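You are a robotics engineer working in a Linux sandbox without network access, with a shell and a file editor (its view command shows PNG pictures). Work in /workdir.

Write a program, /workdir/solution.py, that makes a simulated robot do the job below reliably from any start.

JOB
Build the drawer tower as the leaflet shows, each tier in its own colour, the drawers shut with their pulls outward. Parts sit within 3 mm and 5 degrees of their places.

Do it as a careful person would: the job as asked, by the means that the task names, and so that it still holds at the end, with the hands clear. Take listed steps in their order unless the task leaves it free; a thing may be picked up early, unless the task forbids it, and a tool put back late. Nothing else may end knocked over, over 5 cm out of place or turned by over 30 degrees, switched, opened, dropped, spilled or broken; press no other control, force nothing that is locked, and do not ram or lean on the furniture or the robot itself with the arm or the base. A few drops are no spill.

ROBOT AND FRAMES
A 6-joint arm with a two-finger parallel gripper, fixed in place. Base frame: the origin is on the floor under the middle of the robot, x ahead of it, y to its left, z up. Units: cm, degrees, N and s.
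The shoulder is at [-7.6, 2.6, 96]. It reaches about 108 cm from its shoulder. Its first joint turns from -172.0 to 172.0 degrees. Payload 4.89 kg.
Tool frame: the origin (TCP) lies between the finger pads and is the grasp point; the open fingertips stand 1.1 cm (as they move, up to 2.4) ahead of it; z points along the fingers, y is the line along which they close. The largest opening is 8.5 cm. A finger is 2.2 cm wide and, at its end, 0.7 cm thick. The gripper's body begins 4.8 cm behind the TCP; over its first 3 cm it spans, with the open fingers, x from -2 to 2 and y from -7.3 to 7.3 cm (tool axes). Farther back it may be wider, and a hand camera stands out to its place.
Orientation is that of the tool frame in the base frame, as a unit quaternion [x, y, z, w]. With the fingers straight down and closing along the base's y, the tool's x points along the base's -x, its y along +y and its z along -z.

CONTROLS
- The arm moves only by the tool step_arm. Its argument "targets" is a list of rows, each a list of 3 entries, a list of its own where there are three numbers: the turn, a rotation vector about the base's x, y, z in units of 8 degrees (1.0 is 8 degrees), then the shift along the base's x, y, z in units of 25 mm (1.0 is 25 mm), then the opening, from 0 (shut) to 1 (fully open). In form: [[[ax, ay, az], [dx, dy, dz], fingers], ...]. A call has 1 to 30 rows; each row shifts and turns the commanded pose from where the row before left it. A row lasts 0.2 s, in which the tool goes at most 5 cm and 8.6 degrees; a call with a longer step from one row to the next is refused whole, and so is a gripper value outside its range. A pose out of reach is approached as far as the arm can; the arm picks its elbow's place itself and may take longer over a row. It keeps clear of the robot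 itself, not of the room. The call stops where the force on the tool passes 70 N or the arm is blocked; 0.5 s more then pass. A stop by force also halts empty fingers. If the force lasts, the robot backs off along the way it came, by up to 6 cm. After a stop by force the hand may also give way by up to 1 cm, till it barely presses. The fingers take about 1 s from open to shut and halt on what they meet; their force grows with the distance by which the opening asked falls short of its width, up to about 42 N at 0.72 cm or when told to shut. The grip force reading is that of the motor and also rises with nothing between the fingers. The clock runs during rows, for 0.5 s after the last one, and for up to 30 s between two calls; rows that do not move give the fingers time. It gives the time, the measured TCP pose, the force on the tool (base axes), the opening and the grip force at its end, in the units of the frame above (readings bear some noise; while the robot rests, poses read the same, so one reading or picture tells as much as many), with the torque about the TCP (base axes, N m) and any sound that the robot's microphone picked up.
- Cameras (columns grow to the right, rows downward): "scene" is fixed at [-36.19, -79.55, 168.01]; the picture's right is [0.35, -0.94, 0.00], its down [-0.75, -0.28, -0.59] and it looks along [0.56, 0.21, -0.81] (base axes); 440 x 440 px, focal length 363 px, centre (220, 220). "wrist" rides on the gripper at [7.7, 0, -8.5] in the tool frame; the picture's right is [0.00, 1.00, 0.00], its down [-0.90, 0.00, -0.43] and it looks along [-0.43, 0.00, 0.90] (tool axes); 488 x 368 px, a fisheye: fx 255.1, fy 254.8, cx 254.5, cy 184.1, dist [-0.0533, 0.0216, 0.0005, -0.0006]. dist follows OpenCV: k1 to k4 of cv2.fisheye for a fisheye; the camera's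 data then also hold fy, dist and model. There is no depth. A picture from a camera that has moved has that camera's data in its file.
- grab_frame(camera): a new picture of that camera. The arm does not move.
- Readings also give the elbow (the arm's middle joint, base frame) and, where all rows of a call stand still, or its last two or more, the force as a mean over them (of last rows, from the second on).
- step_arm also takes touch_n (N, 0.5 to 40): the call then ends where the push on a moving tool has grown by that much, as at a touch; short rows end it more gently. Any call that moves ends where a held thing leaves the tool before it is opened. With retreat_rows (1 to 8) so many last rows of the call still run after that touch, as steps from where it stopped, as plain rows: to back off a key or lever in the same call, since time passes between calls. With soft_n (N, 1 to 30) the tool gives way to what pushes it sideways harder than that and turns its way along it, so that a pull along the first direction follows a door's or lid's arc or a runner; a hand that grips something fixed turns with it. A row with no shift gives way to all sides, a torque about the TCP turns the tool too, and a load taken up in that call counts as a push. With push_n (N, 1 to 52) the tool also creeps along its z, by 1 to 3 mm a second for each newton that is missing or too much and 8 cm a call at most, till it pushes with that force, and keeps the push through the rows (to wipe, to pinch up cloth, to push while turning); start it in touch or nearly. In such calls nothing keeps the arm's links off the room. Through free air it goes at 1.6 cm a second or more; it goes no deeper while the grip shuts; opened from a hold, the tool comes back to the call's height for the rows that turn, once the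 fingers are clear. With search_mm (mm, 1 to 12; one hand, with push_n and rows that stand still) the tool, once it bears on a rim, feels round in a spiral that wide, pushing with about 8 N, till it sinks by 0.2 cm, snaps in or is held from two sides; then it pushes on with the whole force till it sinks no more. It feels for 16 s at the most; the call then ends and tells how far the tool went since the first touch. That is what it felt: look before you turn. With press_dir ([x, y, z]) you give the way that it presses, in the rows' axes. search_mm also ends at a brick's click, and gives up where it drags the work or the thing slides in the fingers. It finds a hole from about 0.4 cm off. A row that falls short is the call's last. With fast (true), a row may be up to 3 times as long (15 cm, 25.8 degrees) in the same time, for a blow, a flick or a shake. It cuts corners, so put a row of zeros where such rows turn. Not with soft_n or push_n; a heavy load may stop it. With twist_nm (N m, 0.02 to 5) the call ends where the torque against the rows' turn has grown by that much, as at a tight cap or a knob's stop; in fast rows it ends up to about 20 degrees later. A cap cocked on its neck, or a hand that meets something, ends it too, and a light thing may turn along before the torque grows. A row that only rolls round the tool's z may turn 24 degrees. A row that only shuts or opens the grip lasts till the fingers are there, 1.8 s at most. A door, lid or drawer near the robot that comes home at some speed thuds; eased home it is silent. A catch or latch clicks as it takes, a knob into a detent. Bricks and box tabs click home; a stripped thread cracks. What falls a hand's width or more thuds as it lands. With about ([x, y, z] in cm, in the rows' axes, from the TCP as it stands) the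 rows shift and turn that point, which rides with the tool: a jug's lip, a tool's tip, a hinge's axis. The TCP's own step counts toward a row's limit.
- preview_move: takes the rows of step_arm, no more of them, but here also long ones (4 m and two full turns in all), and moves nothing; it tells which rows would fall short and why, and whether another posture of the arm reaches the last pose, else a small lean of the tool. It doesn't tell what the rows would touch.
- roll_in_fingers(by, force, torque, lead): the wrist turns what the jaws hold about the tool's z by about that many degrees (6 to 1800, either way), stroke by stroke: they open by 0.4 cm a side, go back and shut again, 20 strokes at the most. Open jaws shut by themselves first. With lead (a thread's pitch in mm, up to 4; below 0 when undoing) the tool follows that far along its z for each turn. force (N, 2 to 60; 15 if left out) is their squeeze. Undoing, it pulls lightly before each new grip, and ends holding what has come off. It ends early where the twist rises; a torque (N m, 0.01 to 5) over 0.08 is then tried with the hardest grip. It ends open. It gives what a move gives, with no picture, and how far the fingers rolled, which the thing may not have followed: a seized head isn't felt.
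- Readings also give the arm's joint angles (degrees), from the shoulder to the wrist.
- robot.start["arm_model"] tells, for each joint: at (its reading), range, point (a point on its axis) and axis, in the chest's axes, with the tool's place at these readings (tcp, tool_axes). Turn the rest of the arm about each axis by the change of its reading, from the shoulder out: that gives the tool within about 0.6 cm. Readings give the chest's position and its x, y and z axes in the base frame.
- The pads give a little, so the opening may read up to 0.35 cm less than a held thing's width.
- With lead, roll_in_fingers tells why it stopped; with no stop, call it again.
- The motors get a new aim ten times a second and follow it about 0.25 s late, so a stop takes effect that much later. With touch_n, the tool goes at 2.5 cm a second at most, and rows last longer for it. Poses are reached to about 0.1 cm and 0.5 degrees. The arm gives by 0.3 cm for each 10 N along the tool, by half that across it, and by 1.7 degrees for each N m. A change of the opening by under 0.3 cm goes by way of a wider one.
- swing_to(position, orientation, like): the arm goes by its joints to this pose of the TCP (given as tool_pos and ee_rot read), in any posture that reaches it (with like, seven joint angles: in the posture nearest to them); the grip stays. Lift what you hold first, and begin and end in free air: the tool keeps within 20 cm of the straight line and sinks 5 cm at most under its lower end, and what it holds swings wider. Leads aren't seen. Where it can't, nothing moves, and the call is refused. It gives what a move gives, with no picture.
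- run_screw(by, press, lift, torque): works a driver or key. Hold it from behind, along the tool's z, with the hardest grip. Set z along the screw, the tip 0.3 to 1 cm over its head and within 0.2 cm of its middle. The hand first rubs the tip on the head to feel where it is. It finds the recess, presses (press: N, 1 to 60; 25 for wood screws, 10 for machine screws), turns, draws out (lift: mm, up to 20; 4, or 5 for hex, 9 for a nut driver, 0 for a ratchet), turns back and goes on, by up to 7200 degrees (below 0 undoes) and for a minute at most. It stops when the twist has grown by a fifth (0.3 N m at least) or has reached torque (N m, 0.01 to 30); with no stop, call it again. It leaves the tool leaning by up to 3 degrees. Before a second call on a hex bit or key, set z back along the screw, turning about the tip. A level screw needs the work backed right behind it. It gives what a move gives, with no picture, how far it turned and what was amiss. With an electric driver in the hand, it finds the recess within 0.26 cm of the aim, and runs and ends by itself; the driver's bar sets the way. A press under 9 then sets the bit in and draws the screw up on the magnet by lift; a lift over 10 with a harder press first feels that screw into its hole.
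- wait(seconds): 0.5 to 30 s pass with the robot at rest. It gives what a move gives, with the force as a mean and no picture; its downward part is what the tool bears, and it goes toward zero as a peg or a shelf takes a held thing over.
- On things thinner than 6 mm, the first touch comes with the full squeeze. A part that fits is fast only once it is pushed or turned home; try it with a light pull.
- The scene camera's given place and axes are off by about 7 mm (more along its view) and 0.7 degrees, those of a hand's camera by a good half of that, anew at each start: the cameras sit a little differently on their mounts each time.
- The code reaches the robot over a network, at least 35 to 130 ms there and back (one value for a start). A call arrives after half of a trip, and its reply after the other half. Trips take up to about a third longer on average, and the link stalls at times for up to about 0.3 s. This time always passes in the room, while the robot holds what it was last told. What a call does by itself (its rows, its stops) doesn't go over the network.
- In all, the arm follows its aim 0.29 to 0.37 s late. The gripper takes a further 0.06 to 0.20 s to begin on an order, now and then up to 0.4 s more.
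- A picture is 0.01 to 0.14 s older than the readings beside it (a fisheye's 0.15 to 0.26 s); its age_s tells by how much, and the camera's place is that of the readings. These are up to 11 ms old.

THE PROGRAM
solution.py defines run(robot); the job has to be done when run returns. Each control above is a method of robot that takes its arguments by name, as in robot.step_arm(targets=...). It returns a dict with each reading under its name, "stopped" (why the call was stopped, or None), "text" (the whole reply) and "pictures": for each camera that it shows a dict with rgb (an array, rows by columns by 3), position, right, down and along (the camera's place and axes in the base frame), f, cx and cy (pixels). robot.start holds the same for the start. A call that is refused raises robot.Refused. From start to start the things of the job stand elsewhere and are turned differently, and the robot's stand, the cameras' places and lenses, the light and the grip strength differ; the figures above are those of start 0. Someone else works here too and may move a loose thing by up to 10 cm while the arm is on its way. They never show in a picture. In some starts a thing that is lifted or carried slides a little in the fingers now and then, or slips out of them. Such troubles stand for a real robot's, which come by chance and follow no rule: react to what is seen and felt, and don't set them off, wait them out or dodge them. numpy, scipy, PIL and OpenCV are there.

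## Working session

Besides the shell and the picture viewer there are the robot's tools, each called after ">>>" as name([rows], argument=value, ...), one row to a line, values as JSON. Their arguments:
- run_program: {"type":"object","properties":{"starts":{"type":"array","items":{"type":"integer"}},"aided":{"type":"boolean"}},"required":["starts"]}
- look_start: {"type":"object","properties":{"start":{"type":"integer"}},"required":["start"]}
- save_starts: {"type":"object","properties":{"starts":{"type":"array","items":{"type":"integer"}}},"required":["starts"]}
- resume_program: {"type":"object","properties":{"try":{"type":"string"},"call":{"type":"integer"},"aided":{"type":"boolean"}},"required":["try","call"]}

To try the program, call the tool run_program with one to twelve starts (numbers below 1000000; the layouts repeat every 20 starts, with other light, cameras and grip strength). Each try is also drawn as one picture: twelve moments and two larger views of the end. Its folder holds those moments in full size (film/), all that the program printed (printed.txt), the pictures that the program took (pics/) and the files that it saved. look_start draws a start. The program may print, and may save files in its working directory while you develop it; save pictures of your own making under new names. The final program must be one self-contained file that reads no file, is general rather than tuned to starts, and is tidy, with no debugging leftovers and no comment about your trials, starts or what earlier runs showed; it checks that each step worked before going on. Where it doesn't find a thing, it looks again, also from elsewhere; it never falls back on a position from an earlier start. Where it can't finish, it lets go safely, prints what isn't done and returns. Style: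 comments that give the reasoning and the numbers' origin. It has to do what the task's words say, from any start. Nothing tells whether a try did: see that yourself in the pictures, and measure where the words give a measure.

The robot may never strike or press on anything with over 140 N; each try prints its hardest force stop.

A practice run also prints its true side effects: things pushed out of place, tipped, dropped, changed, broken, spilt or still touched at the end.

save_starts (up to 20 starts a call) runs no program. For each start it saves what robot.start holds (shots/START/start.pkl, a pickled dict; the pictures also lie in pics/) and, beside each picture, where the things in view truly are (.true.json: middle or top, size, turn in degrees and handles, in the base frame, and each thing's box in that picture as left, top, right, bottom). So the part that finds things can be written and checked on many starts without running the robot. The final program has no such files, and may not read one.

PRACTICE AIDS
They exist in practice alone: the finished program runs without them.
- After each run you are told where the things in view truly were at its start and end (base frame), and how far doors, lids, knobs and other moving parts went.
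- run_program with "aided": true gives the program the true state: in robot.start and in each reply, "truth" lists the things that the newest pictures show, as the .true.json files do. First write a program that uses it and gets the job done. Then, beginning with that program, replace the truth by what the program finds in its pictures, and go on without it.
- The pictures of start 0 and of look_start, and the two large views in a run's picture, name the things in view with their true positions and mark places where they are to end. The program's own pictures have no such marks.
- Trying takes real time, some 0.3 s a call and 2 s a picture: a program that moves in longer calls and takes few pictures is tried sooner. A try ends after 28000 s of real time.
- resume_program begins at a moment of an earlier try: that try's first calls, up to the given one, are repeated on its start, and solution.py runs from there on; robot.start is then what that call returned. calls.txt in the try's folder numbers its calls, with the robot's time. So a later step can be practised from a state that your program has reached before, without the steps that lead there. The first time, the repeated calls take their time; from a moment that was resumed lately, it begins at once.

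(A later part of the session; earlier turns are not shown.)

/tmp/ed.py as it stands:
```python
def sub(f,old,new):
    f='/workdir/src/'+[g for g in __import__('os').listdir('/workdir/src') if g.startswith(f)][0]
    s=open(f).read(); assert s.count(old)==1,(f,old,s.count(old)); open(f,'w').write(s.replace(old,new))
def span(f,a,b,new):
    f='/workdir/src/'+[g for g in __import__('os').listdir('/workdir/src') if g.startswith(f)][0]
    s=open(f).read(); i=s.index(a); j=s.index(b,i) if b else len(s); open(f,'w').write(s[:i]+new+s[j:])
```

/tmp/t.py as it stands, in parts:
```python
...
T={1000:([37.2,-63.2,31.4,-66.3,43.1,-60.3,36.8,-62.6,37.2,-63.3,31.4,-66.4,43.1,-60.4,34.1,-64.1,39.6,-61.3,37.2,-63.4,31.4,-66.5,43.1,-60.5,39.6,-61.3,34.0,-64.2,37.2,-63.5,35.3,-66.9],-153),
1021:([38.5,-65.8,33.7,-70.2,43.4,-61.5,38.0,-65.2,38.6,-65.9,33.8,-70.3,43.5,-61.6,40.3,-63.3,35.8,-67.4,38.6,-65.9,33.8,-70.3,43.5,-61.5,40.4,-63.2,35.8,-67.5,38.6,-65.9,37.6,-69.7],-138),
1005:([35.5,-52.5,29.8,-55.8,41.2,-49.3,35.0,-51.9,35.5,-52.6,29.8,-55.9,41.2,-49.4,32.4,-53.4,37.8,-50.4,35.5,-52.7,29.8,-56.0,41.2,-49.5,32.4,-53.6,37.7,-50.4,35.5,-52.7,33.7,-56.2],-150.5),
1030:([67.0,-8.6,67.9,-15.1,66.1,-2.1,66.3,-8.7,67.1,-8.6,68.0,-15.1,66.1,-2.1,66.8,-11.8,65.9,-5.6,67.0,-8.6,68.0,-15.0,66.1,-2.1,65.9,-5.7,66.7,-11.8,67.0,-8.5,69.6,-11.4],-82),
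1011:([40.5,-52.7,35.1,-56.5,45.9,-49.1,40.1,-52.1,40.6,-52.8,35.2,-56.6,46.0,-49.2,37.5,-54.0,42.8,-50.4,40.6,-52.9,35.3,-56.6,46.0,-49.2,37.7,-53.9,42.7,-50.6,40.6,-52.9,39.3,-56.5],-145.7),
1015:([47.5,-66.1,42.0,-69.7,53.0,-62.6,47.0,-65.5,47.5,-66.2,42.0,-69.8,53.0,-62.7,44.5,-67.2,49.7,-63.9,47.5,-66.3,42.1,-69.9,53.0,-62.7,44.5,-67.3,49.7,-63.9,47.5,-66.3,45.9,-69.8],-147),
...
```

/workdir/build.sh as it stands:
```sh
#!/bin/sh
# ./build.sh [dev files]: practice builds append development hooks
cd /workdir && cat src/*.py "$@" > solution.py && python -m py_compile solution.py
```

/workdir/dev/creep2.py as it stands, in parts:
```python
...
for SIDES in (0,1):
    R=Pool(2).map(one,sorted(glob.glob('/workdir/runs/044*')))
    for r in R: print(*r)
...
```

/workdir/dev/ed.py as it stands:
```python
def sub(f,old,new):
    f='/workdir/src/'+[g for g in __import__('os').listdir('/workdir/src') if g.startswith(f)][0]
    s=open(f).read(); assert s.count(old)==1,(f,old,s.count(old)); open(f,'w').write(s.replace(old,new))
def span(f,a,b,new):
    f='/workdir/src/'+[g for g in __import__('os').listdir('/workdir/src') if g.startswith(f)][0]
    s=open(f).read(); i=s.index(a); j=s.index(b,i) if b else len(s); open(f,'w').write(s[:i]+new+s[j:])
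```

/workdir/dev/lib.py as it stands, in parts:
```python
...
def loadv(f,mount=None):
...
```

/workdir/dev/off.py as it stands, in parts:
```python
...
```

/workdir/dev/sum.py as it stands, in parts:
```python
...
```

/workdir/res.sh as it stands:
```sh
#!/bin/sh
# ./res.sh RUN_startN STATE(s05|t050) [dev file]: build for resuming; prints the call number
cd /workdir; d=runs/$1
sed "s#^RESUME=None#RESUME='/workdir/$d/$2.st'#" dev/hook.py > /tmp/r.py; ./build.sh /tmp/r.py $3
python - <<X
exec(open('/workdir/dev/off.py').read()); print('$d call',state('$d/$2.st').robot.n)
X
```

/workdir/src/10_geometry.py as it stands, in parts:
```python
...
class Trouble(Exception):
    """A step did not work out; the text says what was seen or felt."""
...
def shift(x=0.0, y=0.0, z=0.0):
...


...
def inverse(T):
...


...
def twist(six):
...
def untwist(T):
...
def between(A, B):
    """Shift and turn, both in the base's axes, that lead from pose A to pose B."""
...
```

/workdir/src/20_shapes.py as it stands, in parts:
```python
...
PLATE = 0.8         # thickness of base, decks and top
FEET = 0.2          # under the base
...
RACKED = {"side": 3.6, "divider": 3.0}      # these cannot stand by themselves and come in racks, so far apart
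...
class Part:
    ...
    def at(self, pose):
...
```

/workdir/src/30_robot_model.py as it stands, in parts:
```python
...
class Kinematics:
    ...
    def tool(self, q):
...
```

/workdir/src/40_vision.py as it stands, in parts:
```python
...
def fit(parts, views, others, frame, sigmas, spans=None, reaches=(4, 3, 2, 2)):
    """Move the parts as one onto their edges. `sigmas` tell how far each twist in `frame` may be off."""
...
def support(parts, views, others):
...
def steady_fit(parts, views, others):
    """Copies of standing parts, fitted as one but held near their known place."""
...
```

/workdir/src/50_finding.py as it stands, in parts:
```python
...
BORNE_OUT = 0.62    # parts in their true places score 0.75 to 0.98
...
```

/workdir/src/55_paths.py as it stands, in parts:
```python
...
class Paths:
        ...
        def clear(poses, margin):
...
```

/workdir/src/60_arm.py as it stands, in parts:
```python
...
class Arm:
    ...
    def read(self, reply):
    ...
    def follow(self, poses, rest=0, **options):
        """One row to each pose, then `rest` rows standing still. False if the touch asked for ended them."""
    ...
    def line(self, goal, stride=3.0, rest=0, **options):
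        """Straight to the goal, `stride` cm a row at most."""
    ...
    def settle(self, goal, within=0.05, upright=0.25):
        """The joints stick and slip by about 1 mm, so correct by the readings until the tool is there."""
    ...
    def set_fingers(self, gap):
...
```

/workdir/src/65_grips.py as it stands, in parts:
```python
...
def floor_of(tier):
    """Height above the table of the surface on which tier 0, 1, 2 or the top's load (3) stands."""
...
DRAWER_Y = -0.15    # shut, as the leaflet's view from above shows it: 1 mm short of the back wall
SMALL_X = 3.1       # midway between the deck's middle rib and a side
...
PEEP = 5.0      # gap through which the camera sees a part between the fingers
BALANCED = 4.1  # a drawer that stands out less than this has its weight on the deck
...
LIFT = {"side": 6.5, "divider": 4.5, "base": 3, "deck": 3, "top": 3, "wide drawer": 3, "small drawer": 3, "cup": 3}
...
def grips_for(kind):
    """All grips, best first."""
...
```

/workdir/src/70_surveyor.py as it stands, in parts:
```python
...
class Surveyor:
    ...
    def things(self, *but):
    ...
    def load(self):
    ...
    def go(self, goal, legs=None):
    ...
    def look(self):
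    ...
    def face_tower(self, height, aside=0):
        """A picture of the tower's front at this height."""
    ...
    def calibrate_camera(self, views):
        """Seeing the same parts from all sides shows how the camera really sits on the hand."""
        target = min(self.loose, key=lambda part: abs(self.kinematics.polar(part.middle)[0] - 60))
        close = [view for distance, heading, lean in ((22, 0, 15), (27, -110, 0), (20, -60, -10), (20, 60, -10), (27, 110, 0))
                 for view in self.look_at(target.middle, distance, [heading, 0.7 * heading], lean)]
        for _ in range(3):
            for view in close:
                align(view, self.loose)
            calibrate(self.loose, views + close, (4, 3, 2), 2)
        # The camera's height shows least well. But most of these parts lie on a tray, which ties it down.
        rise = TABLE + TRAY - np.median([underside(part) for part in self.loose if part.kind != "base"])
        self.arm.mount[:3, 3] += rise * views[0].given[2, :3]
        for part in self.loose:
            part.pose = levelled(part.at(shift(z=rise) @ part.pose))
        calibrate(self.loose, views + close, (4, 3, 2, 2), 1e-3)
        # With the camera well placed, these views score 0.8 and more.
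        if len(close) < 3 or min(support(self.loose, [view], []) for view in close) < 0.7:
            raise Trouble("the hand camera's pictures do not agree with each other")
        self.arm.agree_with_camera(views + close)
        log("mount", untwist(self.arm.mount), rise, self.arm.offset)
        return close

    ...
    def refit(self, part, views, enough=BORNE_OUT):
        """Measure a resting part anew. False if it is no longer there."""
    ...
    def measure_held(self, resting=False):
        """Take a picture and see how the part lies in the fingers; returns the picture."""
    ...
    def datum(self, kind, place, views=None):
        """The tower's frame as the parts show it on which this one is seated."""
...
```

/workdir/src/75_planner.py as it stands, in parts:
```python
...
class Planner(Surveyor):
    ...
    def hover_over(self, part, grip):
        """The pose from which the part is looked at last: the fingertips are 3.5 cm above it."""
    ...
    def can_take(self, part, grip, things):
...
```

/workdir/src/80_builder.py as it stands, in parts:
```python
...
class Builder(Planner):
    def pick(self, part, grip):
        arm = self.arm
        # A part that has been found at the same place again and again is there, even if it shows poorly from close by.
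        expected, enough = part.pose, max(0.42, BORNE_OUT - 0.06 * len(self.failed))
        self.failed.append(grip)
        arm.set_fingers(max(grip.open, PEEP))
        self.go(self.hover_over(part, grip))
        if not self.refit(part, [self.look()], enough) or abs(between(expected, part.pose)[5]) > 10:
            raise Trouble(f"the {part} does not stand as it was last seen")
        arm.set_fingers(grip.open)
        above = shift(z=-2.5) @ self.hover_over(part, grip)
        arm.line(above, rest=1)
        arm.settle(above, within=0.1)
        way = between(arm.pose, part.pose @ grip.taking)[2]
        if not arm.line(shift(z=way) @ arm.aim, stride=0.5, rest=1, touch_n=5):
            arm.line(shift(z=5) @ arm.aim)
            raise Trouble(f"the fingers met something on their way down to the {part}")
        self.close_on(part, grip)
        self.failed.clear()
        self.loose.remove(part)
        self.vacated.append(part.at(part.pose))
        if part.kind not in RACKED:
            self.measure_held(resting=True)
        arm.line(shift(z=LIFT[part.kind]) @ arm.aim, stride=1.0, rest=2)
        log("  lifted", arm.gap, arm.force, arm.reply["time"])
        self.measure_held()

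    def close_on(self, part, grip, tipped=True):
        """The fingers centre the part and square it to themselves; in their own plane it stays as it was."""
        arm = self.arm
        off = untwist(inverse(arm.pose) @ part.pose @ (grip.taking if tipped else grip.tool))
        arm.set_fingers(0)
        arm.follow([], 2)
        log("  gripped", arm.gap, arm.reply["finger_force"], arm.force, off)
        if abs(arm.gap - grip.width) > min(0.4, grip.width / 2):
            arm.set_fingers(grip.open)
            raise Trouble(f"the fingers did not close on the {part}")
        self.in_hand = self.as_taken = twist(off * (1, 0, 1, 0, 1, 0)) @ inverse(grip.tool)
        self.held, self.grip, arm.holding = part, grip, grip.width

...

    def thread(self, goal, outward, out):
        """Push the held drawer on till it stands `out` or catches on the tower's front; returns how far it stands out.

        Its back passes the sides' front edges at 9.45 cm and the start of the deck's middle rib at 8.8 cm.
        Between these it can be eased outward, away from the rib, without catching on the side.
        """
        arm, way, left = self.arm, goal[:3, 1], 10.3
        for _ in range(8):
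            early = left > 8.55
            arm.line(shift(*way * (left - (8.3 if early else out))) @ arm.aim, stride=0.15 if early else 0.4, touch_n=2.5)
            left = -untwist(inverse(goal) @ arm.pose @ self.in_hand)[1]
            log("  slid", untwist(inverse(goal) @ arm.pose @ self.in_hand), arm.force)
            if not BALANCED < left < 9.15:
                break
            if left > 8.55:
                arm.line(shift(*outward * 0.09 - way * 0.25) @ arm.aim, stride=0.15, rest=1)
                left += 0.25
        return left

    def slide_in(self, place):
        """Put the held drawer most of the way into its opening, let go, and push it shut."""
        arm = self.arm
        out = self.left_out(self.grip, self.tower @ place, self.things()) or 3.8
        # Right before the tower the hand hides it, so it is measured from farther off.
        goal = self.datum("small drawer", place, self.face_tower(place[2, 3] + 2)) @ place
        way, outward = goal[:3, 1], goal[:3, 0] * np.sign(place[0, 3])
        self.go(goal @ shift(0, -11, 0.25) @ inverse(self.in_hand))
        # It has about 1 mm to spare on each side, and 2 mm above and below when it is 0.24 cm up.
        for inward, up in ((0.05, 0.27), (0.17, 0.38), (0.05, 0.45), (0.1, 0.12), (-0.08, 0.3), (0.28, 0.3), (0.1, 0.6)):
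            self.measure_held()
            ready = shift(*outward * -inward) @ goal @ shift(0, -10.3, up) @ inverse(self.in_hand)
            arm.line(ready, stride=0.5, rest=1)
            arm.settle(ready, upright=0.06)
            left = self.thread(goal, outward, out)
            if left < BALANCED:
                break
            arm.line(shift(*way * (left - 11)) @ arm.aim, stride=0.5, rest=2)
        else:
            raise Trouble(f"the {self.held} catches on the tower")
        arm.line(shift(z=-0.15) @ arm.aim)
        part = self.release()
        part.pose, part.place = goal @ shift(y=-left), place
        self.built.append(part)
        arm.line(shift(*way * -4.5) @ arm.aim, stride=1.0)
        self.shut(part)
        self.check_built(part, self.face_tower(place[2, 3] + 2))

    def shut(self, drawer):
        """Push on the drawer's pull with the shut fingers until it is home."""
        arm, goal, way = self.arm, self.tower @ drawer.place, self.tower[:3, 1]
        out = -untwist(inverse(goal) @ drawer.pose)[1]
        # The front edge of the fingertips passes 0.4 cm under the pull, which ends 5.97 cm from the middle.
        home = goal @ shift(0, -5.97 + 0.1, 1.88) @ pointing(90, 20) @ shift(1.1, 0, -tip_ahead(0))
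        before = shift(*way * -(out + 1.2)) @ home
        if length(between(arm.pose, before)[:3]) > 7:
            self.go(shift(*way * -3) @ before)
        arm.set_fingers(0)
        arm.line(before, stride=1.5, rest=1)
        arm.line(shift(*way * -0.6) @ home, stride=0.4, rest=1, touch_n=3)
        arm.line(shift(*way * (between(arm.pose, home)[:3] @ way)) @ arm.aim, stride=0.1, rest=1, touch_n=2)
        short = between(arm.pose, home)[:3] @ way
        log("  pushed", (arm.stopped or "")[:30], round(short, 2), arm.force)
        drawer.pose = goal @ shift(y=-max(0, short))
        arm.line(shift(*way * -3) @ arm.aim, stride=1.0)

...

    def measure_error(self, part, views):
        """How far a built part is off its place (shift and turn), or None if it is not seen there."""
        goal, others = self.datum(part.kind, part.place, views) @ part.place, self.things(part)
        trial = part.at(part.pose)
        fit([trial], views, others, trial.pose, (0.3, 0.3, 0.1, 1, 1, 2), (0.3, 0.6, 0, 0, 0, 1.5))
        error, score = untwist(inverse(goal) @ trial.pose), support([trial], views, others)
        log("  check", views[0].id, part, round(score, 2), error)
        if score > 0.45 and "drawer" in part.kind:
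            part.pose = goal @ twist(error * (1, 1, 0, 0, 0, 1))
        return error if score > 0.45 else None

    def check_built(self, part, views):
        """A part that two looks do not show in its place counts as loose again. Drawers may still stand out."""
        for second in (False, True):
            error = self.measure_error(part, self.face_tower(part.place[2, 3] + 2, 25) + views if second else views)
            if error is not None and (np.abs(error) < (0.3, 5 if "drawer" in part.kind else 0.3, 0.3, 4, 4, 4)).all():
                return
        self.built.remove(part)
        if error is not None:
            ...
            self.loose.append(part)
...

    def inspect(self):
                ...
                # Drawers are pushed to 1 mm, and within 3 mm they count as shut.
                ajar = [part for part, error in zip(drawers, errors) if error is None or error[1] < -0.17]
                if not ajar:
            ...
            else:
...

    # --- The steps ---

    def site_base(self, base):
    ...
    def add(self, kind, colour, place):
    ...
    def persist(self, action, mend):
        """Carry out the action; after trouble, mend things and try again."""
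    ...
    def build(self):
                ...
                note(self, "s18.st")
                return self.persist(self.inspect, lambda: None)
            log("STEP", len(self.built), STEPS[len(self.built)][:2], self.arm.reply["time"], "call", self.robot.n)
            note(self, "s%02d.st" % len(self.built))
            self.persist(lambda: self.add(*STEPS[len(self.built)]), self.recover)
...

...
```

```bash
cd /workdir && python dev/sum.py 044 042 | sed 's/ S-\?0\.[01]//g; s/ S-0.2//g' | cut -c1-400; grep -A40 "STEP 13" runs/044_start1018/log.txt | cut -c1-170
```

```text
044_start1000: |0 |1 |2 m |3 |4 m |5 |6 |7 |8 |9 |10 |11 |12 m |13 |13 m D9.0 D3.4 |14 T(there is no clear way for the arm) T(there is no clear way for the arm) T(there is no clear way for the arm) m D3.3 |15 m D9.4 D8.8 D8.8 D8.8 D3.8 |16 m D3.7 |17 m
044_start1005: |0 T(the fingers did not close on the pink base) m |1 |2 S0.5 |3 |4 |5 |6 m |7 S0.7 |8 |9 |10 |11 |12 |13 D9.0 D3.3 |14 |14 m D3.3 |15 D3.9 |16 m |16 D3.7 |17
044_start1011: |0 |1 |2 |3 |4 |5 m |6 |7 |8 |9 |10 |11 S0.8 |12 |13 D8.9 D8.8 D8.9 D3.4 |14 m D3.2 |15 D8.0 D4.7 D3.8 |16 |16 D3.8 |17
044_start1015: |0 |1 |2 |3 |4 |5 |6 |7 |8 |9 |10 m sq m |11 |12 |13 D8.9 D3.4 |14 |14 D9.5 D9.0 D3.2 |15 D3.8 |16 m D3.9 |17 m
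044_start1016: |0 T(the pink base does not stand as it was last seen) |1 S0.6 |2 S0.6 S0.6 sq S0.6 S0.7 S0.6 |3 S0.5 S0.2 |4 S0.2 |5 S3.9 S0.2 |6 |7 |8 |9 |10 S0.7 S0.8 sq S0.7 S0.7 S0.7 |11 |12 |13 D9.1 D3.4 |14 D9.0 D3.2 |15 D9.1 D3.8 |16 D3.7 |17
044_start1018: |0 |1 |2 |3 |4 m S0.2 |5 |6 |7 |8 |9 |10 |11 |12 |13 D8.9 D3.2 |14 |14 D3.3 |15 m D8.9 D8.9 D3.8 |16 m D3.8 |17
044_start1021: |0 |1 |2 m sq S0.7 S0.6 |3 |4 m |5 m |6 m |7 |8 |9 |10 |11 S0.8 |12 |13 D3.2 |14 |14 m D3.3 |15 m D3.8 |16 D3.7 |17
044_start1023: |0 |1 |2 |3 |4 |5 S3.9 |6 |7 |8 |9 |10 |11 m sq |12 |13 D8.8 D8.8 D3.3 |14 D3.3 |15 m D8.9 D3.8 |16 D9.0 D3.8 |17
044_start1026: |0 |1 S0.5 |2 |3 S0.7 |4 m |5 |6 |7 |8 |9 |10 |11 |12 |13 D3.2 |14 |14 D3.2 |15 D3.8 |16 D3.8 |17
044_start1030: |0 |1 |2 m sq m S0.8 m sq m S0.7 S0.7 S0.7 m sq m |3 |4 |5 |6 |7 |8 m |9 |10 |11 m m sq m |12 |13 D3.2 |14 D8.8 D3.3 |15 D3.9 |16 D3.9 |17 T(the pink cup does not stand as it was last seen) T(the white small drawer is not seen to be shut)
044_start1033: |0 m |1 |2 |3 |4 NUDGE NUDGE |5 S3.8 S3.8 S3.8 m |6 S0.7 m |7 m sq |8 |9 m |10 |11 |12 |13 m D8.9 D8.9 D3.3 |14 T(the fingers met something on their way down to the white sma) |14 D3.3 |15 m D3.6 |16 D3.9 |17
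044_start1047: |0 |1 |2 m sq |3 |4 |5 |6 |7 m |8 |9 |10 |11 |12 |13 m D9.0 D3.3 |14 D3.2 |15 D3.8 |16 T(the blue small drawer does not stand as it was last seen) D3.3 |17
042_start1003: |0 |1 |2 |3 |4 |5 |6 S0.7 |7 |8 |9 |10 |11 |12 |13 D8.9 D3.3 |14 D9.4 D8.9 D8.9 D3.3 |15 D8.9 D3.7 |16 D3.9 |17
042_start1004: |0 |1 m sq m S0.7 S0.5 m sq m |2 |3 |4 S0.2 |5 S0.2 |6 |7 |8 |9 |10 m |11 |12 |13 D2.8 |14 D8.8 D8.8 D2.8 |15 D3.8 |16 |16 D3.7 |17 m
042_start1006: |0 LOST T(a part slipped out of the fingers) |1 m sq |2 S0.4 |3 |4 m S3.9 |5 |6 |7 m sq |8 |9 |10 |11 |12 |13 |13 D3.3 |14 m |14 m m D3.2 |15 D9.1 D3.9 |16 D3.8 |17 m S1.5
042_start1007: |0 |1 S0.5 S0.7 S0.6 sq S0.6 |2 |3 |4 m |5 |6 |7 |8 |9 |10 |11 |12 |13 D8.9 D3.3 |14 |14 D3.4 |15 m D8.8 D8.8 D3.9 |16 m D3.7 |17
042_start1008: |0 |1 m m sq |2 S0.6 |3 |4 |5 |6 |7 |8 |9 |10 |11 |12 |13 D3.3 |14 |14 D3.3 |15 D3.8 |16 D3.8 |17
042_start1009: |0 |1 S0.7 |2 |3 S4.6 S4.7 S4.7 S4.7 |4 S0.2 |5 |6 |7 |8 m |9 |10 m |11 |12 |13 m D3.2 |14 |14 D8.9 D3.3 |15 D3.8 |16 m D8.9 D8.9 D3.8 |17
042_start1012: |0 |1 |2 m sq |3 m S4.7 S4.7 S0.2 |4 |5 |6 |7 |8 |9 |10 m sq |11 |12 |13 D9.0 D3.4 |14 D9.6 D3.3 |15 D3.8 |16 D3.8 |17 m
042_start1013: |0 |1 |2 S0.5 |3 S4.7 S4.6 S4.6 S4.7 S4.7 S4.6 S4.8 S4.6 S4.7 S4.7 S4.6 S4.7 S4.7 S4.8 S0.2 |4 |5 |6 |7 |8 |9 m |10 m sq |11 |12 |13 D3.3 |14 |14 m D3.2 |15 D9.2 m D8.9 D8.8 D3.8 |16 D3.9 |17 T(the pink cup does not stand as it was last seen) m S1.4 S1.4 S1.4 S1.4 S1.4 S1.4 S1.4 S1.4 S1.4 S1.5 S1.5 S1.4 S1.4 S1.4 S1.4 S1.4 S1.4 S1.4 S1.5 S1.5 S1.4 S1.5 S1.5
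042_start1017: |0 |1 |2 |3 |4 |5 |6 |7 |8 |9 |10 |11 |12 |13 m D3.4 |14 |14 m D8.8 D3.4 |15 NUDGE D3.8 |16 m D3.8 |17 S0.2
042_start1019: |0 |1 |2 |3 |4 |5 S0.2 |6 |7 |8 |9 |10 |11 |12 |13 |13 D8.9 D3.4 |14 |14 m D3.4 |15 D8.9 D3.8 |16 D3.8 |17
042_start1022: |0 |1 |2 S0.5 |3 |4 |5 S0.2 |6 |7 |8 |9 |10 |11 S0.7 |12 |13 m D3.4 |14 |14 D3.3 |15 D3.8 |16 m D3.9 |17 S0.2
042_start1034: |0 |1 |2 S0.5 |3 |4 |5 |6 |7 m m sq m |8 |9 |10 |11 S0.7 |12 |13 D8.9 D3.2 |14 D3.2 |15 D3.7 |16 D3.2 |17 T(the pink cup does not stand as it was last seen) S1.3
STEP 13 ('small drawer', 'white') 684.3 call 382
plan white small drawer 1.5 [ -74.17   69.74   31.32   95.63   81.59 -123.04] [-72.59  23.04 112.91 145.75  87.97 -11.6 ]
  refit 77 white small drawer 0.81 5.3 [ 0.07 -0.01  0.    0.   -0.   -0.15]
  gripped 5.82 40.7 [0.27 0.01 0.17] [-0.02 -0.03  0.07  0.    0.32 -0.23]
  taken 78 white small drawer [-0.04  0.07 -0.01  0.18  0.18  0.16]
  lifted 5.82 [-0.27 -0.2  -0.21] 708.4
  held 79 white small drawer 0.8 0.74 0.79  [-0.01  0.02  0.01  0.29 -0.2   0.11]
  track 80 white deck 0.71 [-0.01 -0.11 -0.05]
  held 81 white small drawer 0.8 0.87 0.92  [-0.02  0.01 -0.01 -0.42 -0.14  0.08]
  slid [ 0.06 -8.92  0.22  0.03  0.12  0.07] [0.5 0.  0.3]
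  slid [-0.13 -8.3   0.31  0.03  0.12  0.07] [-0.3  0.3 -1.6]
  slid [-0.02 -3.17  0.3   0.03  0.12  0.07] [-0.4 -0.4 -1.1]
  pushed  -0.02 [ 0.2  2.3 -0.5]
  track 82 white deck 0.7 [-0.01  0.04  0.01]
  check 82 white small drawer 0.84 [ 0.06  0.01  0.03 -0.1   0.31 -0.03]
STEP 14 ('small drawer', 'white') 753.2 call 422
  refit 83 white small drawer 0.87 12.1 [-0.01 -0.02  0.02  0.    0.    0.  ]
  gripped 5.8 41.1 [ 0.12 -0.24 -0.04] [-0.02 -0.06  0.07  0.11 -0.02  0.16]
  taken 84 white small drawer [-0.01  0.01  0.02  0.05 -0.05 -0.07]
  lifted 5.8 [-0.13 -0.16 -0.54] 772.9
  held 85 white small drawer 0.79 0.79 0.84  [-0.01 -0.01  0.   -0.02 -0.12  0.07]
  held 86 white small drawer 0.79 0.77 0.82  [ 0.03  0.03 -0.01 -0.45 -0.08  0.07]
  refit 87 white small drawer 0.85 14.1 [ 0.02 -0.01 -0.01 -0.   -0.   -0.32]
STEP 14 ('small drawer', 'white') 798.9 call 446
plan white small drawer 1.5 [ -74.12   70.36   30.07   95.05   81.56 -122.69] [-78.97  23.02 112.84 145.38  86.91 -17.84]
  refit 88 white small drawer 0.79 16.0 [ 0.04  0.    0.    0.   -0.    0.05]
  gripped 5.78 40.9 [0.07 0.01 0.05] [-0.02 -0.11 -0.08  0.23  0.16 -0.  ]
  taken 89 white small drawer [ 0.01  0.08  0.    0.25  0.01 -0.33]
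  lifted 5.78 [-0.04  0.22 -0.75] 813.3
  held 90 white small drawer 0.81 0.77 0.82  [-0.02  0.03 -0.    0.04 -0.11 -0.02]
  track 91 white deck 0.78 [-0.01 -0.01 -0.12]
  held 92 white small drawer 0.81 0.83 0.88  [-0.01  0.02  0.02 -0.36 -0.06  0.1 ]
  slid [-0.04 -8.28  0.29  0.27 -0.14 -0.06] [ 0.1  0.4 -1.1]
  slid [-0.07 -3.27  0.29  0.27 -0.14 -0.06] [-0.1  0.4  0. ]
  pushed  0.01 [-0.1  0.1 -0.1]
  track 93 white deck 0.68 [ 0.02  0.02 -0.26]
  check 93 white small drawer 0.85 [-0.13 -0.05 -0.03 -0.36 -0.43  0.42]
STEP 15 ('small drawer', 'blue') 862.0 call 483
plan blue small drawer 0.5 [-90.88  39.37  91.95 131.32  90.    46.53] [-71.65  21.38 101.59 122.97  90.   -10.41]
  refit 94 blue small drawer 0.89 21.8 [ 0.08 -0.01  0.02  0.    0.    0.17]
  gripped 5.8 40.9 [0.14 0.05 0.33] [ 0.03 -0.02  0.03 -0.04  0.11 -0.05]
```

```bash
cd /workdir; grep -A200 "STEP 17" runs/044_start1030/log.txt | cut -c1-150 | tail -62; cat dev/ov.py
```

```text
  held 112 pink cup 0.79 0.73 0.78  [-0.    0.    0.    0.05  0.06  0.02]
  held 113 pink cup 0.79 0.84 0.89  [-0.06 -0.03  0.03 -0.09  0.14  0.19]
  track 113 blue top 0.92 [-0.04 -0.    0.15]
  seat [ 0.01  0.01  0.06  0.18 -0.08  0.17] 4.26
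  track 114 blue top 0.93 [-0.04 -0.01  0.  ]
  check 114 pink cup 0.93 [-0.02 -0.01  0.03 -0.34 -0.09  0.11]
  track 115 pink base 0.72 [ 0.08  0.06 -0.08]
  check 115 pink wide drawer 0.69 [ 0.01 -0.2  -0.01 -0.52  0.19  0.49]
  pushed  0.27 [-0.2  0.7  0. ]
  track 116 pink base 0.81 [ 0.01 -0.03 -0.3 ]
  check 116 pink wide drawer 0.76 [ 0.   -0.08  0.01  0.41  0.37  0.24]
  track 117 white deck 0.64 [ 0.01  0.05 -0.07]
  check 117 white small drawer 0.66 [-0.2  -0.28  0.01 -0.66 -0.3   0.49]
  track 117 white deck 0.59 [ 0.01  0.01 -0.09]
  check 117 white small drawer 0.75 [-0.03 -0.22 -0.   -0.27 -0.05  1.11]
  pushed  -0.06 [-1.7  0.3  0.8]
  pushed  -0.01 [ 0.  -0.6 -0.4]
  track 118 white deck 0.79 [ 0.02 -0.04  0.02]
  check 118 white small drawer 0.76 [ 0.01  0.06  0.01  0.04 -0.    0.47]
  track 118 white deck 0.79 [ 0.   -0.    0.01]
  check 118 white small drawer 0.81 [ 0.16 -0.21 -0.01 -0.45  0.06 -0.  ]
  pushed  -0.09 [-2.6 -0.5 -0.6]
  track 119 white deck 0.83 [-0.   -0.01 -0.15]
  check 119 white small drawer 0.75 [-0.14 -0.25  0.01 -0.08  0.07 -0.22]
  track 119 white deck 0.81 [0.01 0.   0.02]
  check 119 white small drawer 0.58 [ 0.12 -0.31  0.02 -0.05 -0.42 -1.94]
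  pushed  -0.03 [0.4 0.4 0. ]
  pushed  0.03 [0.4 0.8 0.1]
  track 120 white deck 0.78 [-0.    0.02  0.07]
  check 120 white small drawer 0.69 [ 0.05 -0.63 -0.03 -0.54 -0.35 -0.49]
  track 120 white deck 0.75 [0.01 0.   0.03]
  check 120 white small drawer 0.78 [ 0.    0.09  0.02 -0.83  0.14  0.44]
  pushed stopped in row 8: the force on -0.05 [ 0.1 -0.5  0.1]
TROUBLE the white small drawer is not seen to be shut call 693 1175.1
  track 121 pink base 0.78 [-0.02  0.01  0.01]
  check 121 pink wide drawer 0.83 [-0.03 -0.25  0.04 -2.17  0.38  0.45]
  pushed  0.04 [-1.5  0.3 -0.4]
  track 122 pink base 0.75 [-0.02 -0.01 -0.09]
  check 122 pink wide drawer 0.82 [ 0.06 -0.16  0.02 -1.76  0.   -0.1 ]
  track 123 white deck 0.7 [0.   0.02 0.05]
  check 123 white small drawer 0.58 [-0.13 -0.24 -0.01  0.24 -0.09 -0.42]
  track 123 white deck 0.71 [0.02 0.   0.02]
  check 123 white small drawer 0.64 [-0.01  0.06  0.02 -0.06  0.02  0.16]
  pushed  0.16 [-0.3  0.2 -0.4]
  track 124 white deck 0.79 [-0.   -0.01  0.  ]
  check 124 white small drawer 0.71 [ 0.06  0.04  0.01  0.25 -0.11  0.37]
  track 124 white deck 0.79 [-0. -0. -0.]
  check 124 white small drawer 0.66 [ 0.18 -0.19 -0.05  0.13  0.11 -0.03]
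  pushed  -0.08 [0.1 0.4 0.4]
  track 125 white deck 0.88 [ 0.01 -0.01 -0.14]
  check 125 white small drawer 0.81 [-0.02  0.03  0.03 -0.01 -0.11 -0.19]
  track 125 white deck 0.88 [-0.   -0.   -0.03]
  check 125 white small drawer 0.79 [ 0.03  0.06  0.01 -0.03 -0.05  0.45]
  track 126 blue deck 0.89 [-0.05 -0.04  0.37]
  check 126 blue small drawer 0.63 [ 0.17 -0.25 -0.01  0.21  0.1   0.27]
  track 126 blue deck 0.88 [-0.   -0.    0.05]
  check 126 blue small drawer 0.86 [ 0.06  0.    0.   -0.74 -0.09 -0.21]
  pushed  -0.01 [-0.7 -0.3  0. ]
  track 127 blue deck 0.83 [ 0.   -0.01  0.06]
  check 127 blue small drawer 0.62 [ 0.11  0.    0.01 -0.47  0.06  0.48]
  track 127 blue deck 0.83 [-0.   -0.    0.01]
  check 127 blue small drawer 0.81 [ 0.05 -0.06  0.05 -0.55  0.11  0.61]
# python dev/ov.py RUN ids... [-s scale] [-c cols] [-n no overlay]
exec(open('/workdir/dev/lib.py').read())
a=sys.argv[1:]; r=a.pop(0).split(':'); d=glob.glob('/workdir/runs/%s_start%s'%(r[0],r[1] if r[1:] else '*'))[0]; sc=2; cols=2; plain=False; crop=None; ids=[]
while a:
    k=a.pop(0)
    if k=='-s': sc=float(a.pop(0))
    elif k=='-c': cols=int(a.pop(0))
    elif k=='-n': plain=True
    elif k=='-k': crop=[int(x) for x in a.pop(0).split(',')]
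    else: ids.append(int(k))
ims=[]
for i in ids:
    f='%s/v%03d.pk'%(d,i); v=loadv(f); ps=[Part(*p) for p in pickle.load(open(f,'rb'))[4] if p[0]!='leaflet']
    im=overlay(v,[] if plain else ps,sc)
    if crop: im=im[int(crop[1]*sc):int(crop[3]*sc),int(crop[0]*sc):int(crop[2]*sc)]
    ims.append(im)
grid(ims,cols)
```

```bash
cd /workdir && python dev/ov.py 044:1030 117 120 -s 4 -c 2 -k 160,60,350,260
```

```text
(no output)
```

View /workdir/v/a.png

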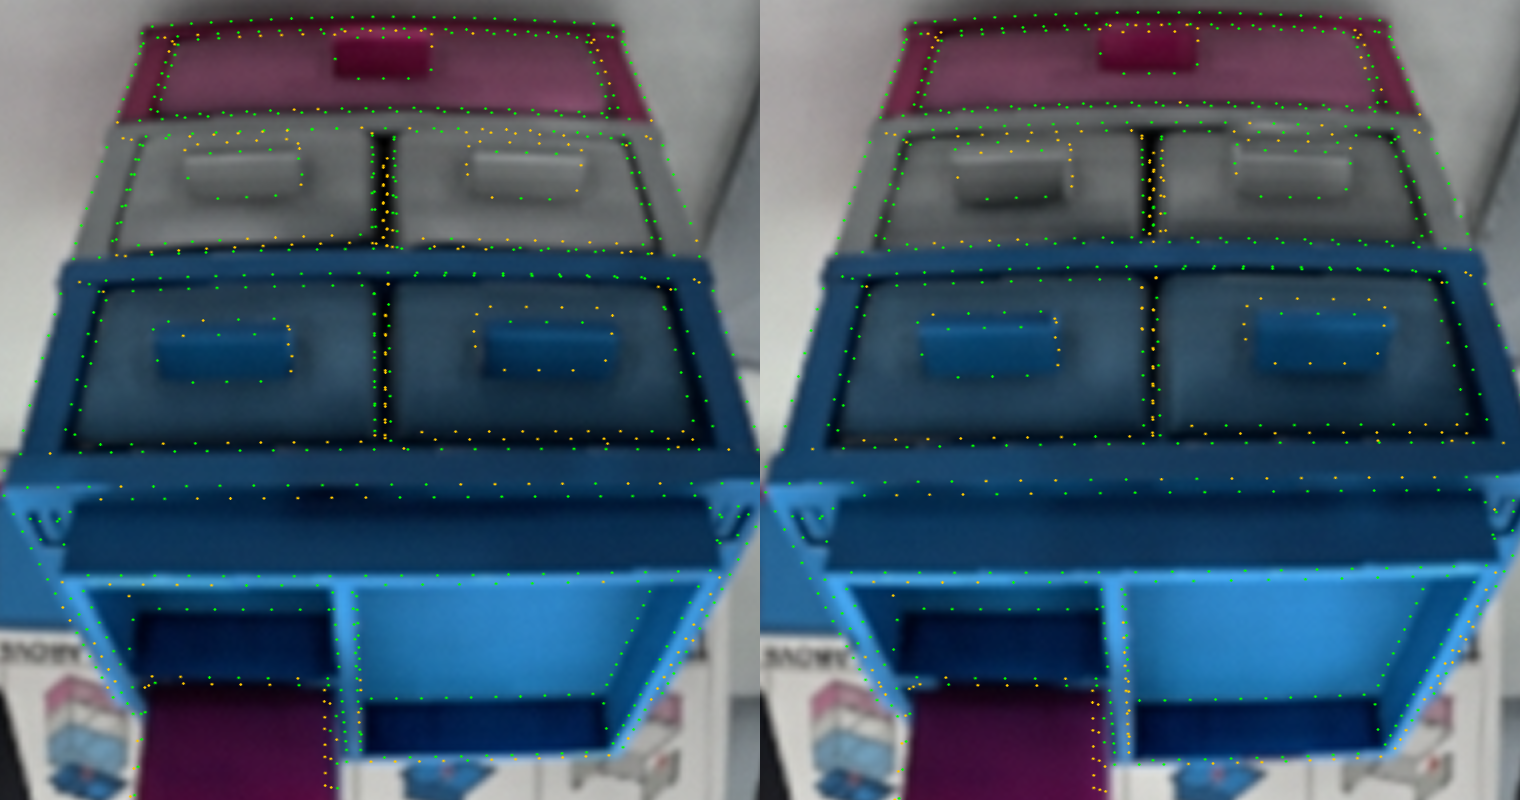

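```bash
cd /workdir && python /tmp/t.py; cat > dev/insp.py <<'E'
exec(open('/workdir/dev/lib.py').read())
import re
from multiprocessing import Pool
def log(*a): pass
VAR={'old':((0.3,0.3,0.1,1,1,2),(0.3,0.6,0,0,0,1.5),(4,3,2,2)),
 'tight':((0.1,0.3,0.02,.1,.1,.6),(0.15,0.6,0,0,0,0),(3,2,2)),
 'noscan':((0.1,0.15,0.02,.1,.1,.6),None,(3,2,2)),
 'noscan2':((0.1,0.15,0.02,.1,.1,.6),None,(2,2,2)),
}
def one(d):
    L=open(d+'/log.txt').read(); out=[]; L=L[L.rindex('STEP 17 '):]
    seen=set()
    for i,col,kind in re.findall(r'check (\d+) (\w+) (\w+) drawer',L):
        i=int(i)
        if i in seen: continue
        seen.add(i)
        f=d+'/v%03d.pk'%i; v=loadv(f); ps=[Part(*p) for p in pickle.load(open(f,'rb'))[4]]
        pl=sorted([p for p in ps if p.kind in ('base','deck','top')],key=lambda p:p.pose[2,3]); t=['pink','white','blue'].index(col)
        tier=[pl[t],pl[t+1]]+[p for p in ps if p.kind=='side' and p.colour==col]
        q=steady_fit(tier,[v],[p for p in ps if p not in tier]); M=q[0].pose@inverse(tier[0].pose)
        for p in ps: p.pose=M@p.pose
        tower=pl[0].pose@shift(z=-FEET)
        for p in ps:
            if p.colour==col and 'drawer' in p.kind:
                x=(inverse(tower)@p.pose)[0,3]; p.pose=tower@shift(0 if t==0 else np.sign(x)*SMALL_X,DRAWER_Y,floor_of(t))
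        for p in ps:
            if p.colour==col and 'drawer' in p.kind:
                r=[]
                for k,(sg,sp,re_) in VAR.items():
                    tr=p.at(p.pose); o=[a for a in ps if a is not p]
                    fit([tr],[v],o,tr.pose,sg,sp,re_); r.append((untwist(inverse(p.pose)@tr.pose)[1],support([tr],[v],o)))
                out.append((d[-4:],i,t,np.array(r)))
    return out
R=sum(Pool(2).map(one,sorted(glob.glob('/workdir/runs/044*')+glob.glob('/workdir/runs/042*'))),[])
for t in range(3):
    A=np.array([r[3] for r in R if r[2]==t]); print(t,len(A),'mean',A[:,:,0].mean(0),'sd',A[:,:,0].std(0),'min',A[:,:,0].min(0),'<-.17',(A[:,:,0]<-.17).mean(0),'score min',A[:,:,1].min(0))
for r in R:
    if r[3][:,0].min()<-.2: print(r[:3],r[3].T.ravel())
E
python dev/insp.py
```

```text
 base x   0.00 sd 0.00  y   0.00 sd 0.00 [0. 0. 0. 0. 0. 0. 0. 0. 0. 0. 0. 0.]
  s0a x  -6.56 sd 0.04  y   0.04 sd 0.04 [ 0.09  0.08  0.02  0.01  0.07  0.06  0.02  0.1   0.03 -0.01 -0.    0.03]
  s0b x   6.55 sd 0.03  y   0.04 sd 0.05 [ 0.13  0.06  0.07 -0.01  0.1   0.02  0.03  0.04  0.06 -0.08  0.    0.03]
 wide x  -0.01 sd 0.08  y  -0.76 sd 0.03 [-0.72 -0.78 -0.77 -0.71 -0.72 -0.78 -0.75 -0.81 -0.76 -0.76 -0.8  -0.8 ]
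   d1 x   0.00 sd 0.04  y   0.10 sd 0.04 [0.09 0.14 0.09 0.1  0.14 0.08 0.14 0.09 0.09 0.05 0.   0.14]
  s1a x  -6.55 sd 0.04  y   0.13 sd 0.07 [ 0.18  0.22  0.11  0.01  0.21  0.14  0.11  0.19  0.13 -0.01  0.14  0.17]
  s1b x   6.56 sd 0.05  y   0.15 sd 0.05 [0.22 0.2  0.15 0.09 0.24 0.11 0.17 0.12 0.15 0.06 0.14 0.11]
  sdL x  -3.08 sd 0.07  y  -0.67 sd 0.05 [-0.6  -0.65 -0.7  -0.67 -0.6  -0.65 -0.7  -0.63 -0.64 -0.76 -0.79 -0.67]
  sdR x   3.10 sd 0.08  y  -0.68 sd 0.05 [-0.61 -0.62 -0.74 -0.64 -0.62 -0.71 -0.72 -0.67 -0.69 -0.76 -0.7  -0.67]
   d2 x   0.02 sd 0.06  y   0.15 sd 0.05 [0.18 0.14 0.17 0.   0.22 0.17 0.14 0.17 0.19 0.14 0.14 0.14]
  s2a x  -6.54 sd 0.06  y   0.17 sd 0.07 [0.27 0.15 0.2  0.01 0.21 0.14 0.19 0.28 0.22 0.08 0.14 0.17]
  s2b x   6.56 sd 0.07  y   0.20 sd 0.07 [0.31 0.2  0.24 0.1  0.29 0.25 0.17 0.21 0.25 0.14 0.14 0.11]
  sdL x  -3.05 sd 0.06  y  -0.64 sd 0.08 [-0.6  -0.66 -0.74 -0.69 -0.5  -0.65 -0.56 -0.59 -0.7  -0.67 -0.79 -0.59]
  sdR x   3.13 sd 0.08  y  -0.61 sd 0.06 [-0.56 -0.54 -0.57 -0.74 -0.59 -0.63 -0.55 -0.58 -0.56 -0.68 -0.65 -0.61]
  lid x   0.03 sd 0.07  y   0.16 sd 0.07 [0.27 0.14 0.17 0.01 0.22 0.17 0.22 0.17 0.22 0.09 0.06 0.14]
  cup x   3.25 sd 0.11  y   2.30 sd 0.10 [2.43 2.3  2.33 2.19 2.46 2.23 2.36 2.23 2.39 2.18 2.26 2.19]
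0 48 mean [-0.17 -0.11 -0.05 -0.09] sd [0.06 0.08 0.07 0.04] min [-0.31 -0.34 -0.16 -0.16] <-.17 [0.44 0.19 0.   0.  ] score min [0.68 0.63 0.61 0.58]
1 68 mean [-0.01  0.01  0.04  0.04] sd [0.13 0.14 0.04 0.04] min [-0.65 -0.64 -0.04 -0.03] <-.17 [0.07 0.07 0.   0.  ] score min [0.53 0.52 0.52 0.54]
2 60 mean [-0.02  0.    0.02  0.02] sd [0.1  0.11 0.05 0.05] min [-0.63 -0.68 -0.11 -0.1 ] <-.17 [0.05 0.03 0.   0.  ] score min [0.51 0.53 0.68 0.68]
('1003', 104, 0) [-0.28 -0.14  0.14 -0.14  0.78  0.77  0.64  0.77]
('1007', 112, 0) [-0.23 -0.19 -0.13 -0.14  0.89  0.84  0.85  0.85]
('1009', 113, 0) [-0.23 -0.18 -0.15 -0.15  0.8   0.81  0.81  0.81]
('1012', 106, 0) [-0.2  -0.14 -0.1  -0.11  0.8   0.81  0.81  0.81]
('1013', 149, 0) [-0.3  -0.23 -0.16 -0.15  0.94  0.88  0.9   0.9 ]
('1013', 152, 2) [-0.2   0.01  0.    0.01  0.93  0.94  0.94  0.94]
('1019', 113, 0) [-0.23 -0.07 -0.07 -0.07  0.77  0.9   0.89  0.89]
('1022', 110, 0) [-0.31 -0.22 -0.15 -0.16  0.92  0.91  0.9   0.89]
('1034', 112, 0) [-0.24 -0.2  -0.09 -0.09  0.9   0.85  0.86  0.86]
('1000', 119, 0) [-0.2  -0.09 -0.09 -0.08  0.84  0.77  0.78  0.77]
('1005', 121, 0) [-0.24 -0.34 -0.05 -0.11  0.74  0.63  0.68  0.76]
('1011', 108, 0) [-0.28 -0.21 -0.15 -0.14  0.94  0.92  0.89  0.88]
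('1018', 111, 0) [-0.24 -0.19 -0.11 -0.11  0.89  0.8   0.81  0.81]
('1021', 111, 0) [-0.21 -0.15 -0.09 -0.09  0.79  0.83  0.74  0.74]
('1030', 119, 1) [-0.31 -0.28  0.07  0.07  0.58  0.63  0.72  0.72]
('1030', 120, 1) [-0.63 -0.58  0.09  0.09  0.69  0.62  0.73  0.74]
('1030', 123, 1) [-0.24 -0.28  0.09  0.09  0.58  0.6   0.7   0.69]
('1030', 123, 1) [-0.65 -0.64  0.08  0.08  0.53  0.52  0.66  0.64]
('1033', 120, 0) [-0.29 -0.26 -0.15 -0.15  0.8   0.83  0.79  0.78]
('1033', 125, 2) [-0.63 -0.68  0.05  0.05  0.51  0.53  0.7   0.71]
```

```bash
cd /workdir && cp -r src old/src_044 && cat > /tmp/e1.py <<'E'
exec(open('/workdir/dev/ed.py').read())
span('80','    def thread(','    def slide_in(','''    def thread(self, goal, outward, out):
        """Push the held drawer on till it stands `out` or catches on the tower's front; returns how far it stands out.

        Its back passes the sides' front edges at 9.45 cm and the start of the deck's middle rib at 8.9 cm.
        Between these it is eased outward, away from the rib, as it can no longer catch on the side.
        """
        arm, way = self.arm, goal[:3, 1]

        def push(by, stride):
            arm.line(shift(*way * by) @ arm.aim, stride, rest=1, touch_n=2.5)
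            log("  slid", untwist(inverse(goal) @ arm.pose @ self.in_hand), arm.force, bool(arm.stopped))
            return -untwist(inverse(goal) @ arm.pose @ self.in_hand)[1]

        left = push(1.1, 0.15)
        for _ in range(4):
            if 8.55 < left < 9.35:
                arm.line(shift(*outward * 0.11 - way * max(0, 9.2 - left)) @ arm.aim, stride=0.15, rest=1)
                left = push(max(left, 9.2) - 8.3, 0.15)
        for _ in range(3):
            if BALANCED < left < 8.55:
                left = push(left - out, 0.4)
        return left

''')
sub('80','''        arm.line(shift(*way * (between(arm.pose, home)[:3] @ way)) @ arm.aim, stride=0.1, rest=1, touch_n=2)
        short = between(arm.pose, home)[:3] @ way
        log("  pushed", (arm.stopped or "")[:30], round(short, 2), arm.force)
''','''        for _ in range(3):
            arm.line(shift(*way * (between(arm.pose, home)[:3] @ way)) @ arm.aim, stride=0.1, rest=1, touch_n=2)
            short = between(arm.pose, home)[:3] @ way
            log("  pushed", (arm.stopped or "")[:30], round(short, 2), arm.force)
            if short < 0.08:
                break
''')
span('80','    def measure_error(','    def check_built(','''    def measure_error(self, part, views):
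        """How far a built part is off its place (shift and turn), or None if it is not seen there.

        Edges of like colour are faint and easily mistaken, so its own place counts unless another is clearly better.
        """
        goal, others = self.datum(part.kind, part.place, views) @ part.place, self.things(part)
        placed, astray = part.at(goal), part.at(part.pose)
        fit([placed], views, others, goal, (0.1, 0.15, 0.05, 0.2, 0.2, 0.6), reaches=(3, 2, 2))
        fit([astray], views, others, part.pose, (0.3, 0.3, 0.1, 1, 1, 2), (0.3, 0.6, 0, 0, 0, 1.5))
        trial = max(placed, astray, key=lambda trial: support([trial], views, others) + 0.08 * (trial is placed))
        error, score = untwist(inverse(goal) @ trial.pose), support([trial], views, others)
        log("  check", views[0].id, part, round(score, 2), error, "" if trial is placed else "ASTRAY %.2f" % support([placed], views, others))
        if score > 0.45 and "drawer" in part.kind:
            part.pose = goal @ twist(error * (1, 1, 0, 0, 0, 1))
        return error if score > 0.45 else None

''')
sub('80','error is None or error[1] < -0.17]','error is None or error[1] < -0.2]')
sub('80','''    # --- The steps ---
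''','''    def true_up(self):
        """Pushing the drawers in takes up the play of the six joints, all backward, by up to 3 mm in all.
        So the fingers close on the top's rim where it ought to be, which draws it over the base again."""
        arm = self.arm
        base, top = (next(part for part in self.built if part.kind == kind) for kind in ("base", "top"))
        for last in (False, False, True):
            views = self.face_tower(floor_of(1) + 2)
            self.datum("deck", shift(z=floor_of(1)), views)
            seen = [part.at(part.pose) for part in (base, top)]
            for trial, part in zip(seen, (base, top)):
                fit([trial], views, self.things(part), trial.pose, (0.3, 0.3, 1e-3, 1e-3, 1e-3, 1), (0.35, 0.35, 0, 0, 0, 0), (3, 2, 2))
            lean = (inverse(seen[0].pose) @ seen[1].pose)[1, 3]
            log("  lean", views[0].id, untwist(inverse(seen[0].pose) @ seen[1].pose))
            grip = next((grip for grip in grips_for("top") if abs(grip.tool[1, 1]) > 0.9 and self.can_take(top, grip, self.things(top))), None)
            if last or abs(lean) < 0.12 or grip is None:
                return
            self.go(self.hover_over(top, grip))
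            self.datum("cup", top.place @ shift(z=PLATE), [self.look()])
            self.reach_for(top.at(top.pose @ shift(y=-np.clip(lean, -0.25, 0.25))), grip)
            arm.set_fingers(0)
            arm.follow([], 2)
            log("  trued", arm.gap, arm.force)
            arm.set_fingers(grip.open)
            arm.follow([], 1)
            arm.line(shift(z=5) @ arm.aim, stride=1.0)

    # --- The steps ---
''')
span('80','    def pick(','    def close_on(','''    def pick(self, part, grip):
        arm = self.arm
        # A part that has been found at the same place again and again is there, even if it shows poorly from close by.
        expected, enough = part.pose, max(0.42, BORNE_OUT - 0.06 * len(self.failed))
        self.failed.append(grip)
        arm.set_fingers(max(grip.open, PEEP))
        self.go(self.hover_over(part, grip))
        if not self.refit(part, [self.look()], enough) or abs(between(expected, part.pose)[5]) > 10:
            raise Trouble(f"the {part} does not stand as it was last seen")
        self.reach_for(part, grip)
        self.close_on(part, grip)
        self.failed.clear()
        self.loose.remove(part)
        self.vacated.append(part.at(part.pose))
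        if part.kind not in RACKED:
            self.measure_held(resting=True)
        arm.line(shift(z=LIFT[part.kind]) @ arm.aim, stride=1.0, rest=2)
        log("  lifted", arm.gap, arm.force, arm.reply["time"])
        self.measure_held()

    def reach_for(self, part, grip):
        """From over the part, feel down until it is between the fingers."""
        arm, above = self.arm, shift(z=-2.5) @ self.hover_over(part, grip)
        arm.set_fingers(grip.open)
        arm.line(above, rest=1)
        arm.settle(above, within=0.07)
        way = between(arm.pose, part.pose @ grip.taking)[2]
        if not arm.line(shift(z=way) @ arm.aim, stride=0.5, rest=1, touch_n=5):
            arm.line(shift(z=5) @ arm.aim)
            raise Trouble(f"the fingers met something on their way down to the {part}")

''')
sub('80','''                return self.persist(self.inspect, lambda: None)
''','''                self.persist(self.inspect, lambda: None)
                return self.persist(self.true_up, lambda: None)
''')
E
python /tmp/e1.py && ./res.sh 044_start1011 s18
```

```text
runs/044_start1011 call 642
```

>>> resume_program(try="044_start1011", call=642)

```text
start 1011: the program ran to its end; ended at 1036 s after 27 calls; force stops 0; side effects: none; picture: runs/045_start1011/film.png
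truly, at the start (base frame, cm): tower base middle [39.5, -54.1, 77.8], turned -118.0 degrees; side panel middle [21.6, -87.7, 78.6], turned 136.0 degrees; side panel middle [18.9, -85.2, 78.6], turned 136.0 degrees; wide drawer middle [29.8, -37.9, 77.1], turned -141.0 degrees; divider middle [6.0, -73.0, 77.3], turned 136.0 degrees; divider middle [3.9, -70.9, 77.3], turned 136.0 degrees; deck middle [54.9, -21.5, 78.2], turned -44.0 degrees; side panel middle [16.3, -82.8, 78.6], turned 136.0 degrees; side panel middle [13.7, -80.3, 78.6], turned 136.0 degrees; small drawer middle [28.9, -77.3, 77.6], turned 136.0 degrees; small drawer middle [22.7, -71.3, 77.6], turned 136.0 degrees; deck middle [67.4, -33.4, 78.2], turned -44.0 degrees; side panel middle [11.1, -77.8, 78.6], turned 136.0 degrees; side panel middle [8.5, -75.3, 78.6], turned 136.0 degrees; small drawer middle [21.7, -49.6, 77.1], turned 55.0 degrees; small drawer middle [10.2, -59.5, 77.6], turned 136.0 degrees
truly, at the end (base frame, cm): tower base middle [41.4, -54.1, 77.8], turned -146.0 degrees; side panel middle [35.9, -57.8, 78.3], turned -146.0 degrees; wide drawer middle [41.0, -53.4, 78.1], turned -146.0 degrees; deck middle [41.4, -54.1, 83.3], turned -146.0 degrees; side panel middle [35.9, -57.8, 83.7], turned -145.0 degrees; side panel middle [46.8, -50.4, 83.7], turned -146.0 degrees; small drawer middle [38.2, -54.8, 83.5], turned -147.0 degrees; small drawer middle [43.1, -51.0, 83.5], turned -146.0 degrees; deck middle [41.3, -54.1, 88.7], turned -146.0 degrees; side panel middle [35.9, -57.7, 89.1], turned -146.0 degrees; side panel middle [46.7, -50.4, 89.1], turned -145.0 degrees; small drawer middle [22.2, -48.9, 77.1], turned 54.0 degrees; small drawer middle [38.0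, -43.7, 80.2], turned -140.0 degrees; tower lid middle [46.0, -30.9, 76.7], turned -44.0 degrees; pen cup middle [0.5, -67.7, 78.6], turned 136.0 degrees; deck tray middle [56.5, -32.3, 75.6], turned -44.0 degrees
Trouble: the pink base is not seen where it was built.
Trouble: the pink base is not seen where it was built.
Trouble: the pink base is not seen where it was built.
Trouble: the pink base is not seen where it was built.
Trouble: the pink base is not seen where it was built.
Trouble: the pink base is not seen where it was built.
Trouble: the pink base is not seen where it was built.
Stopped: 7 tries in a row failed. Not done: shutting the drawers.
```

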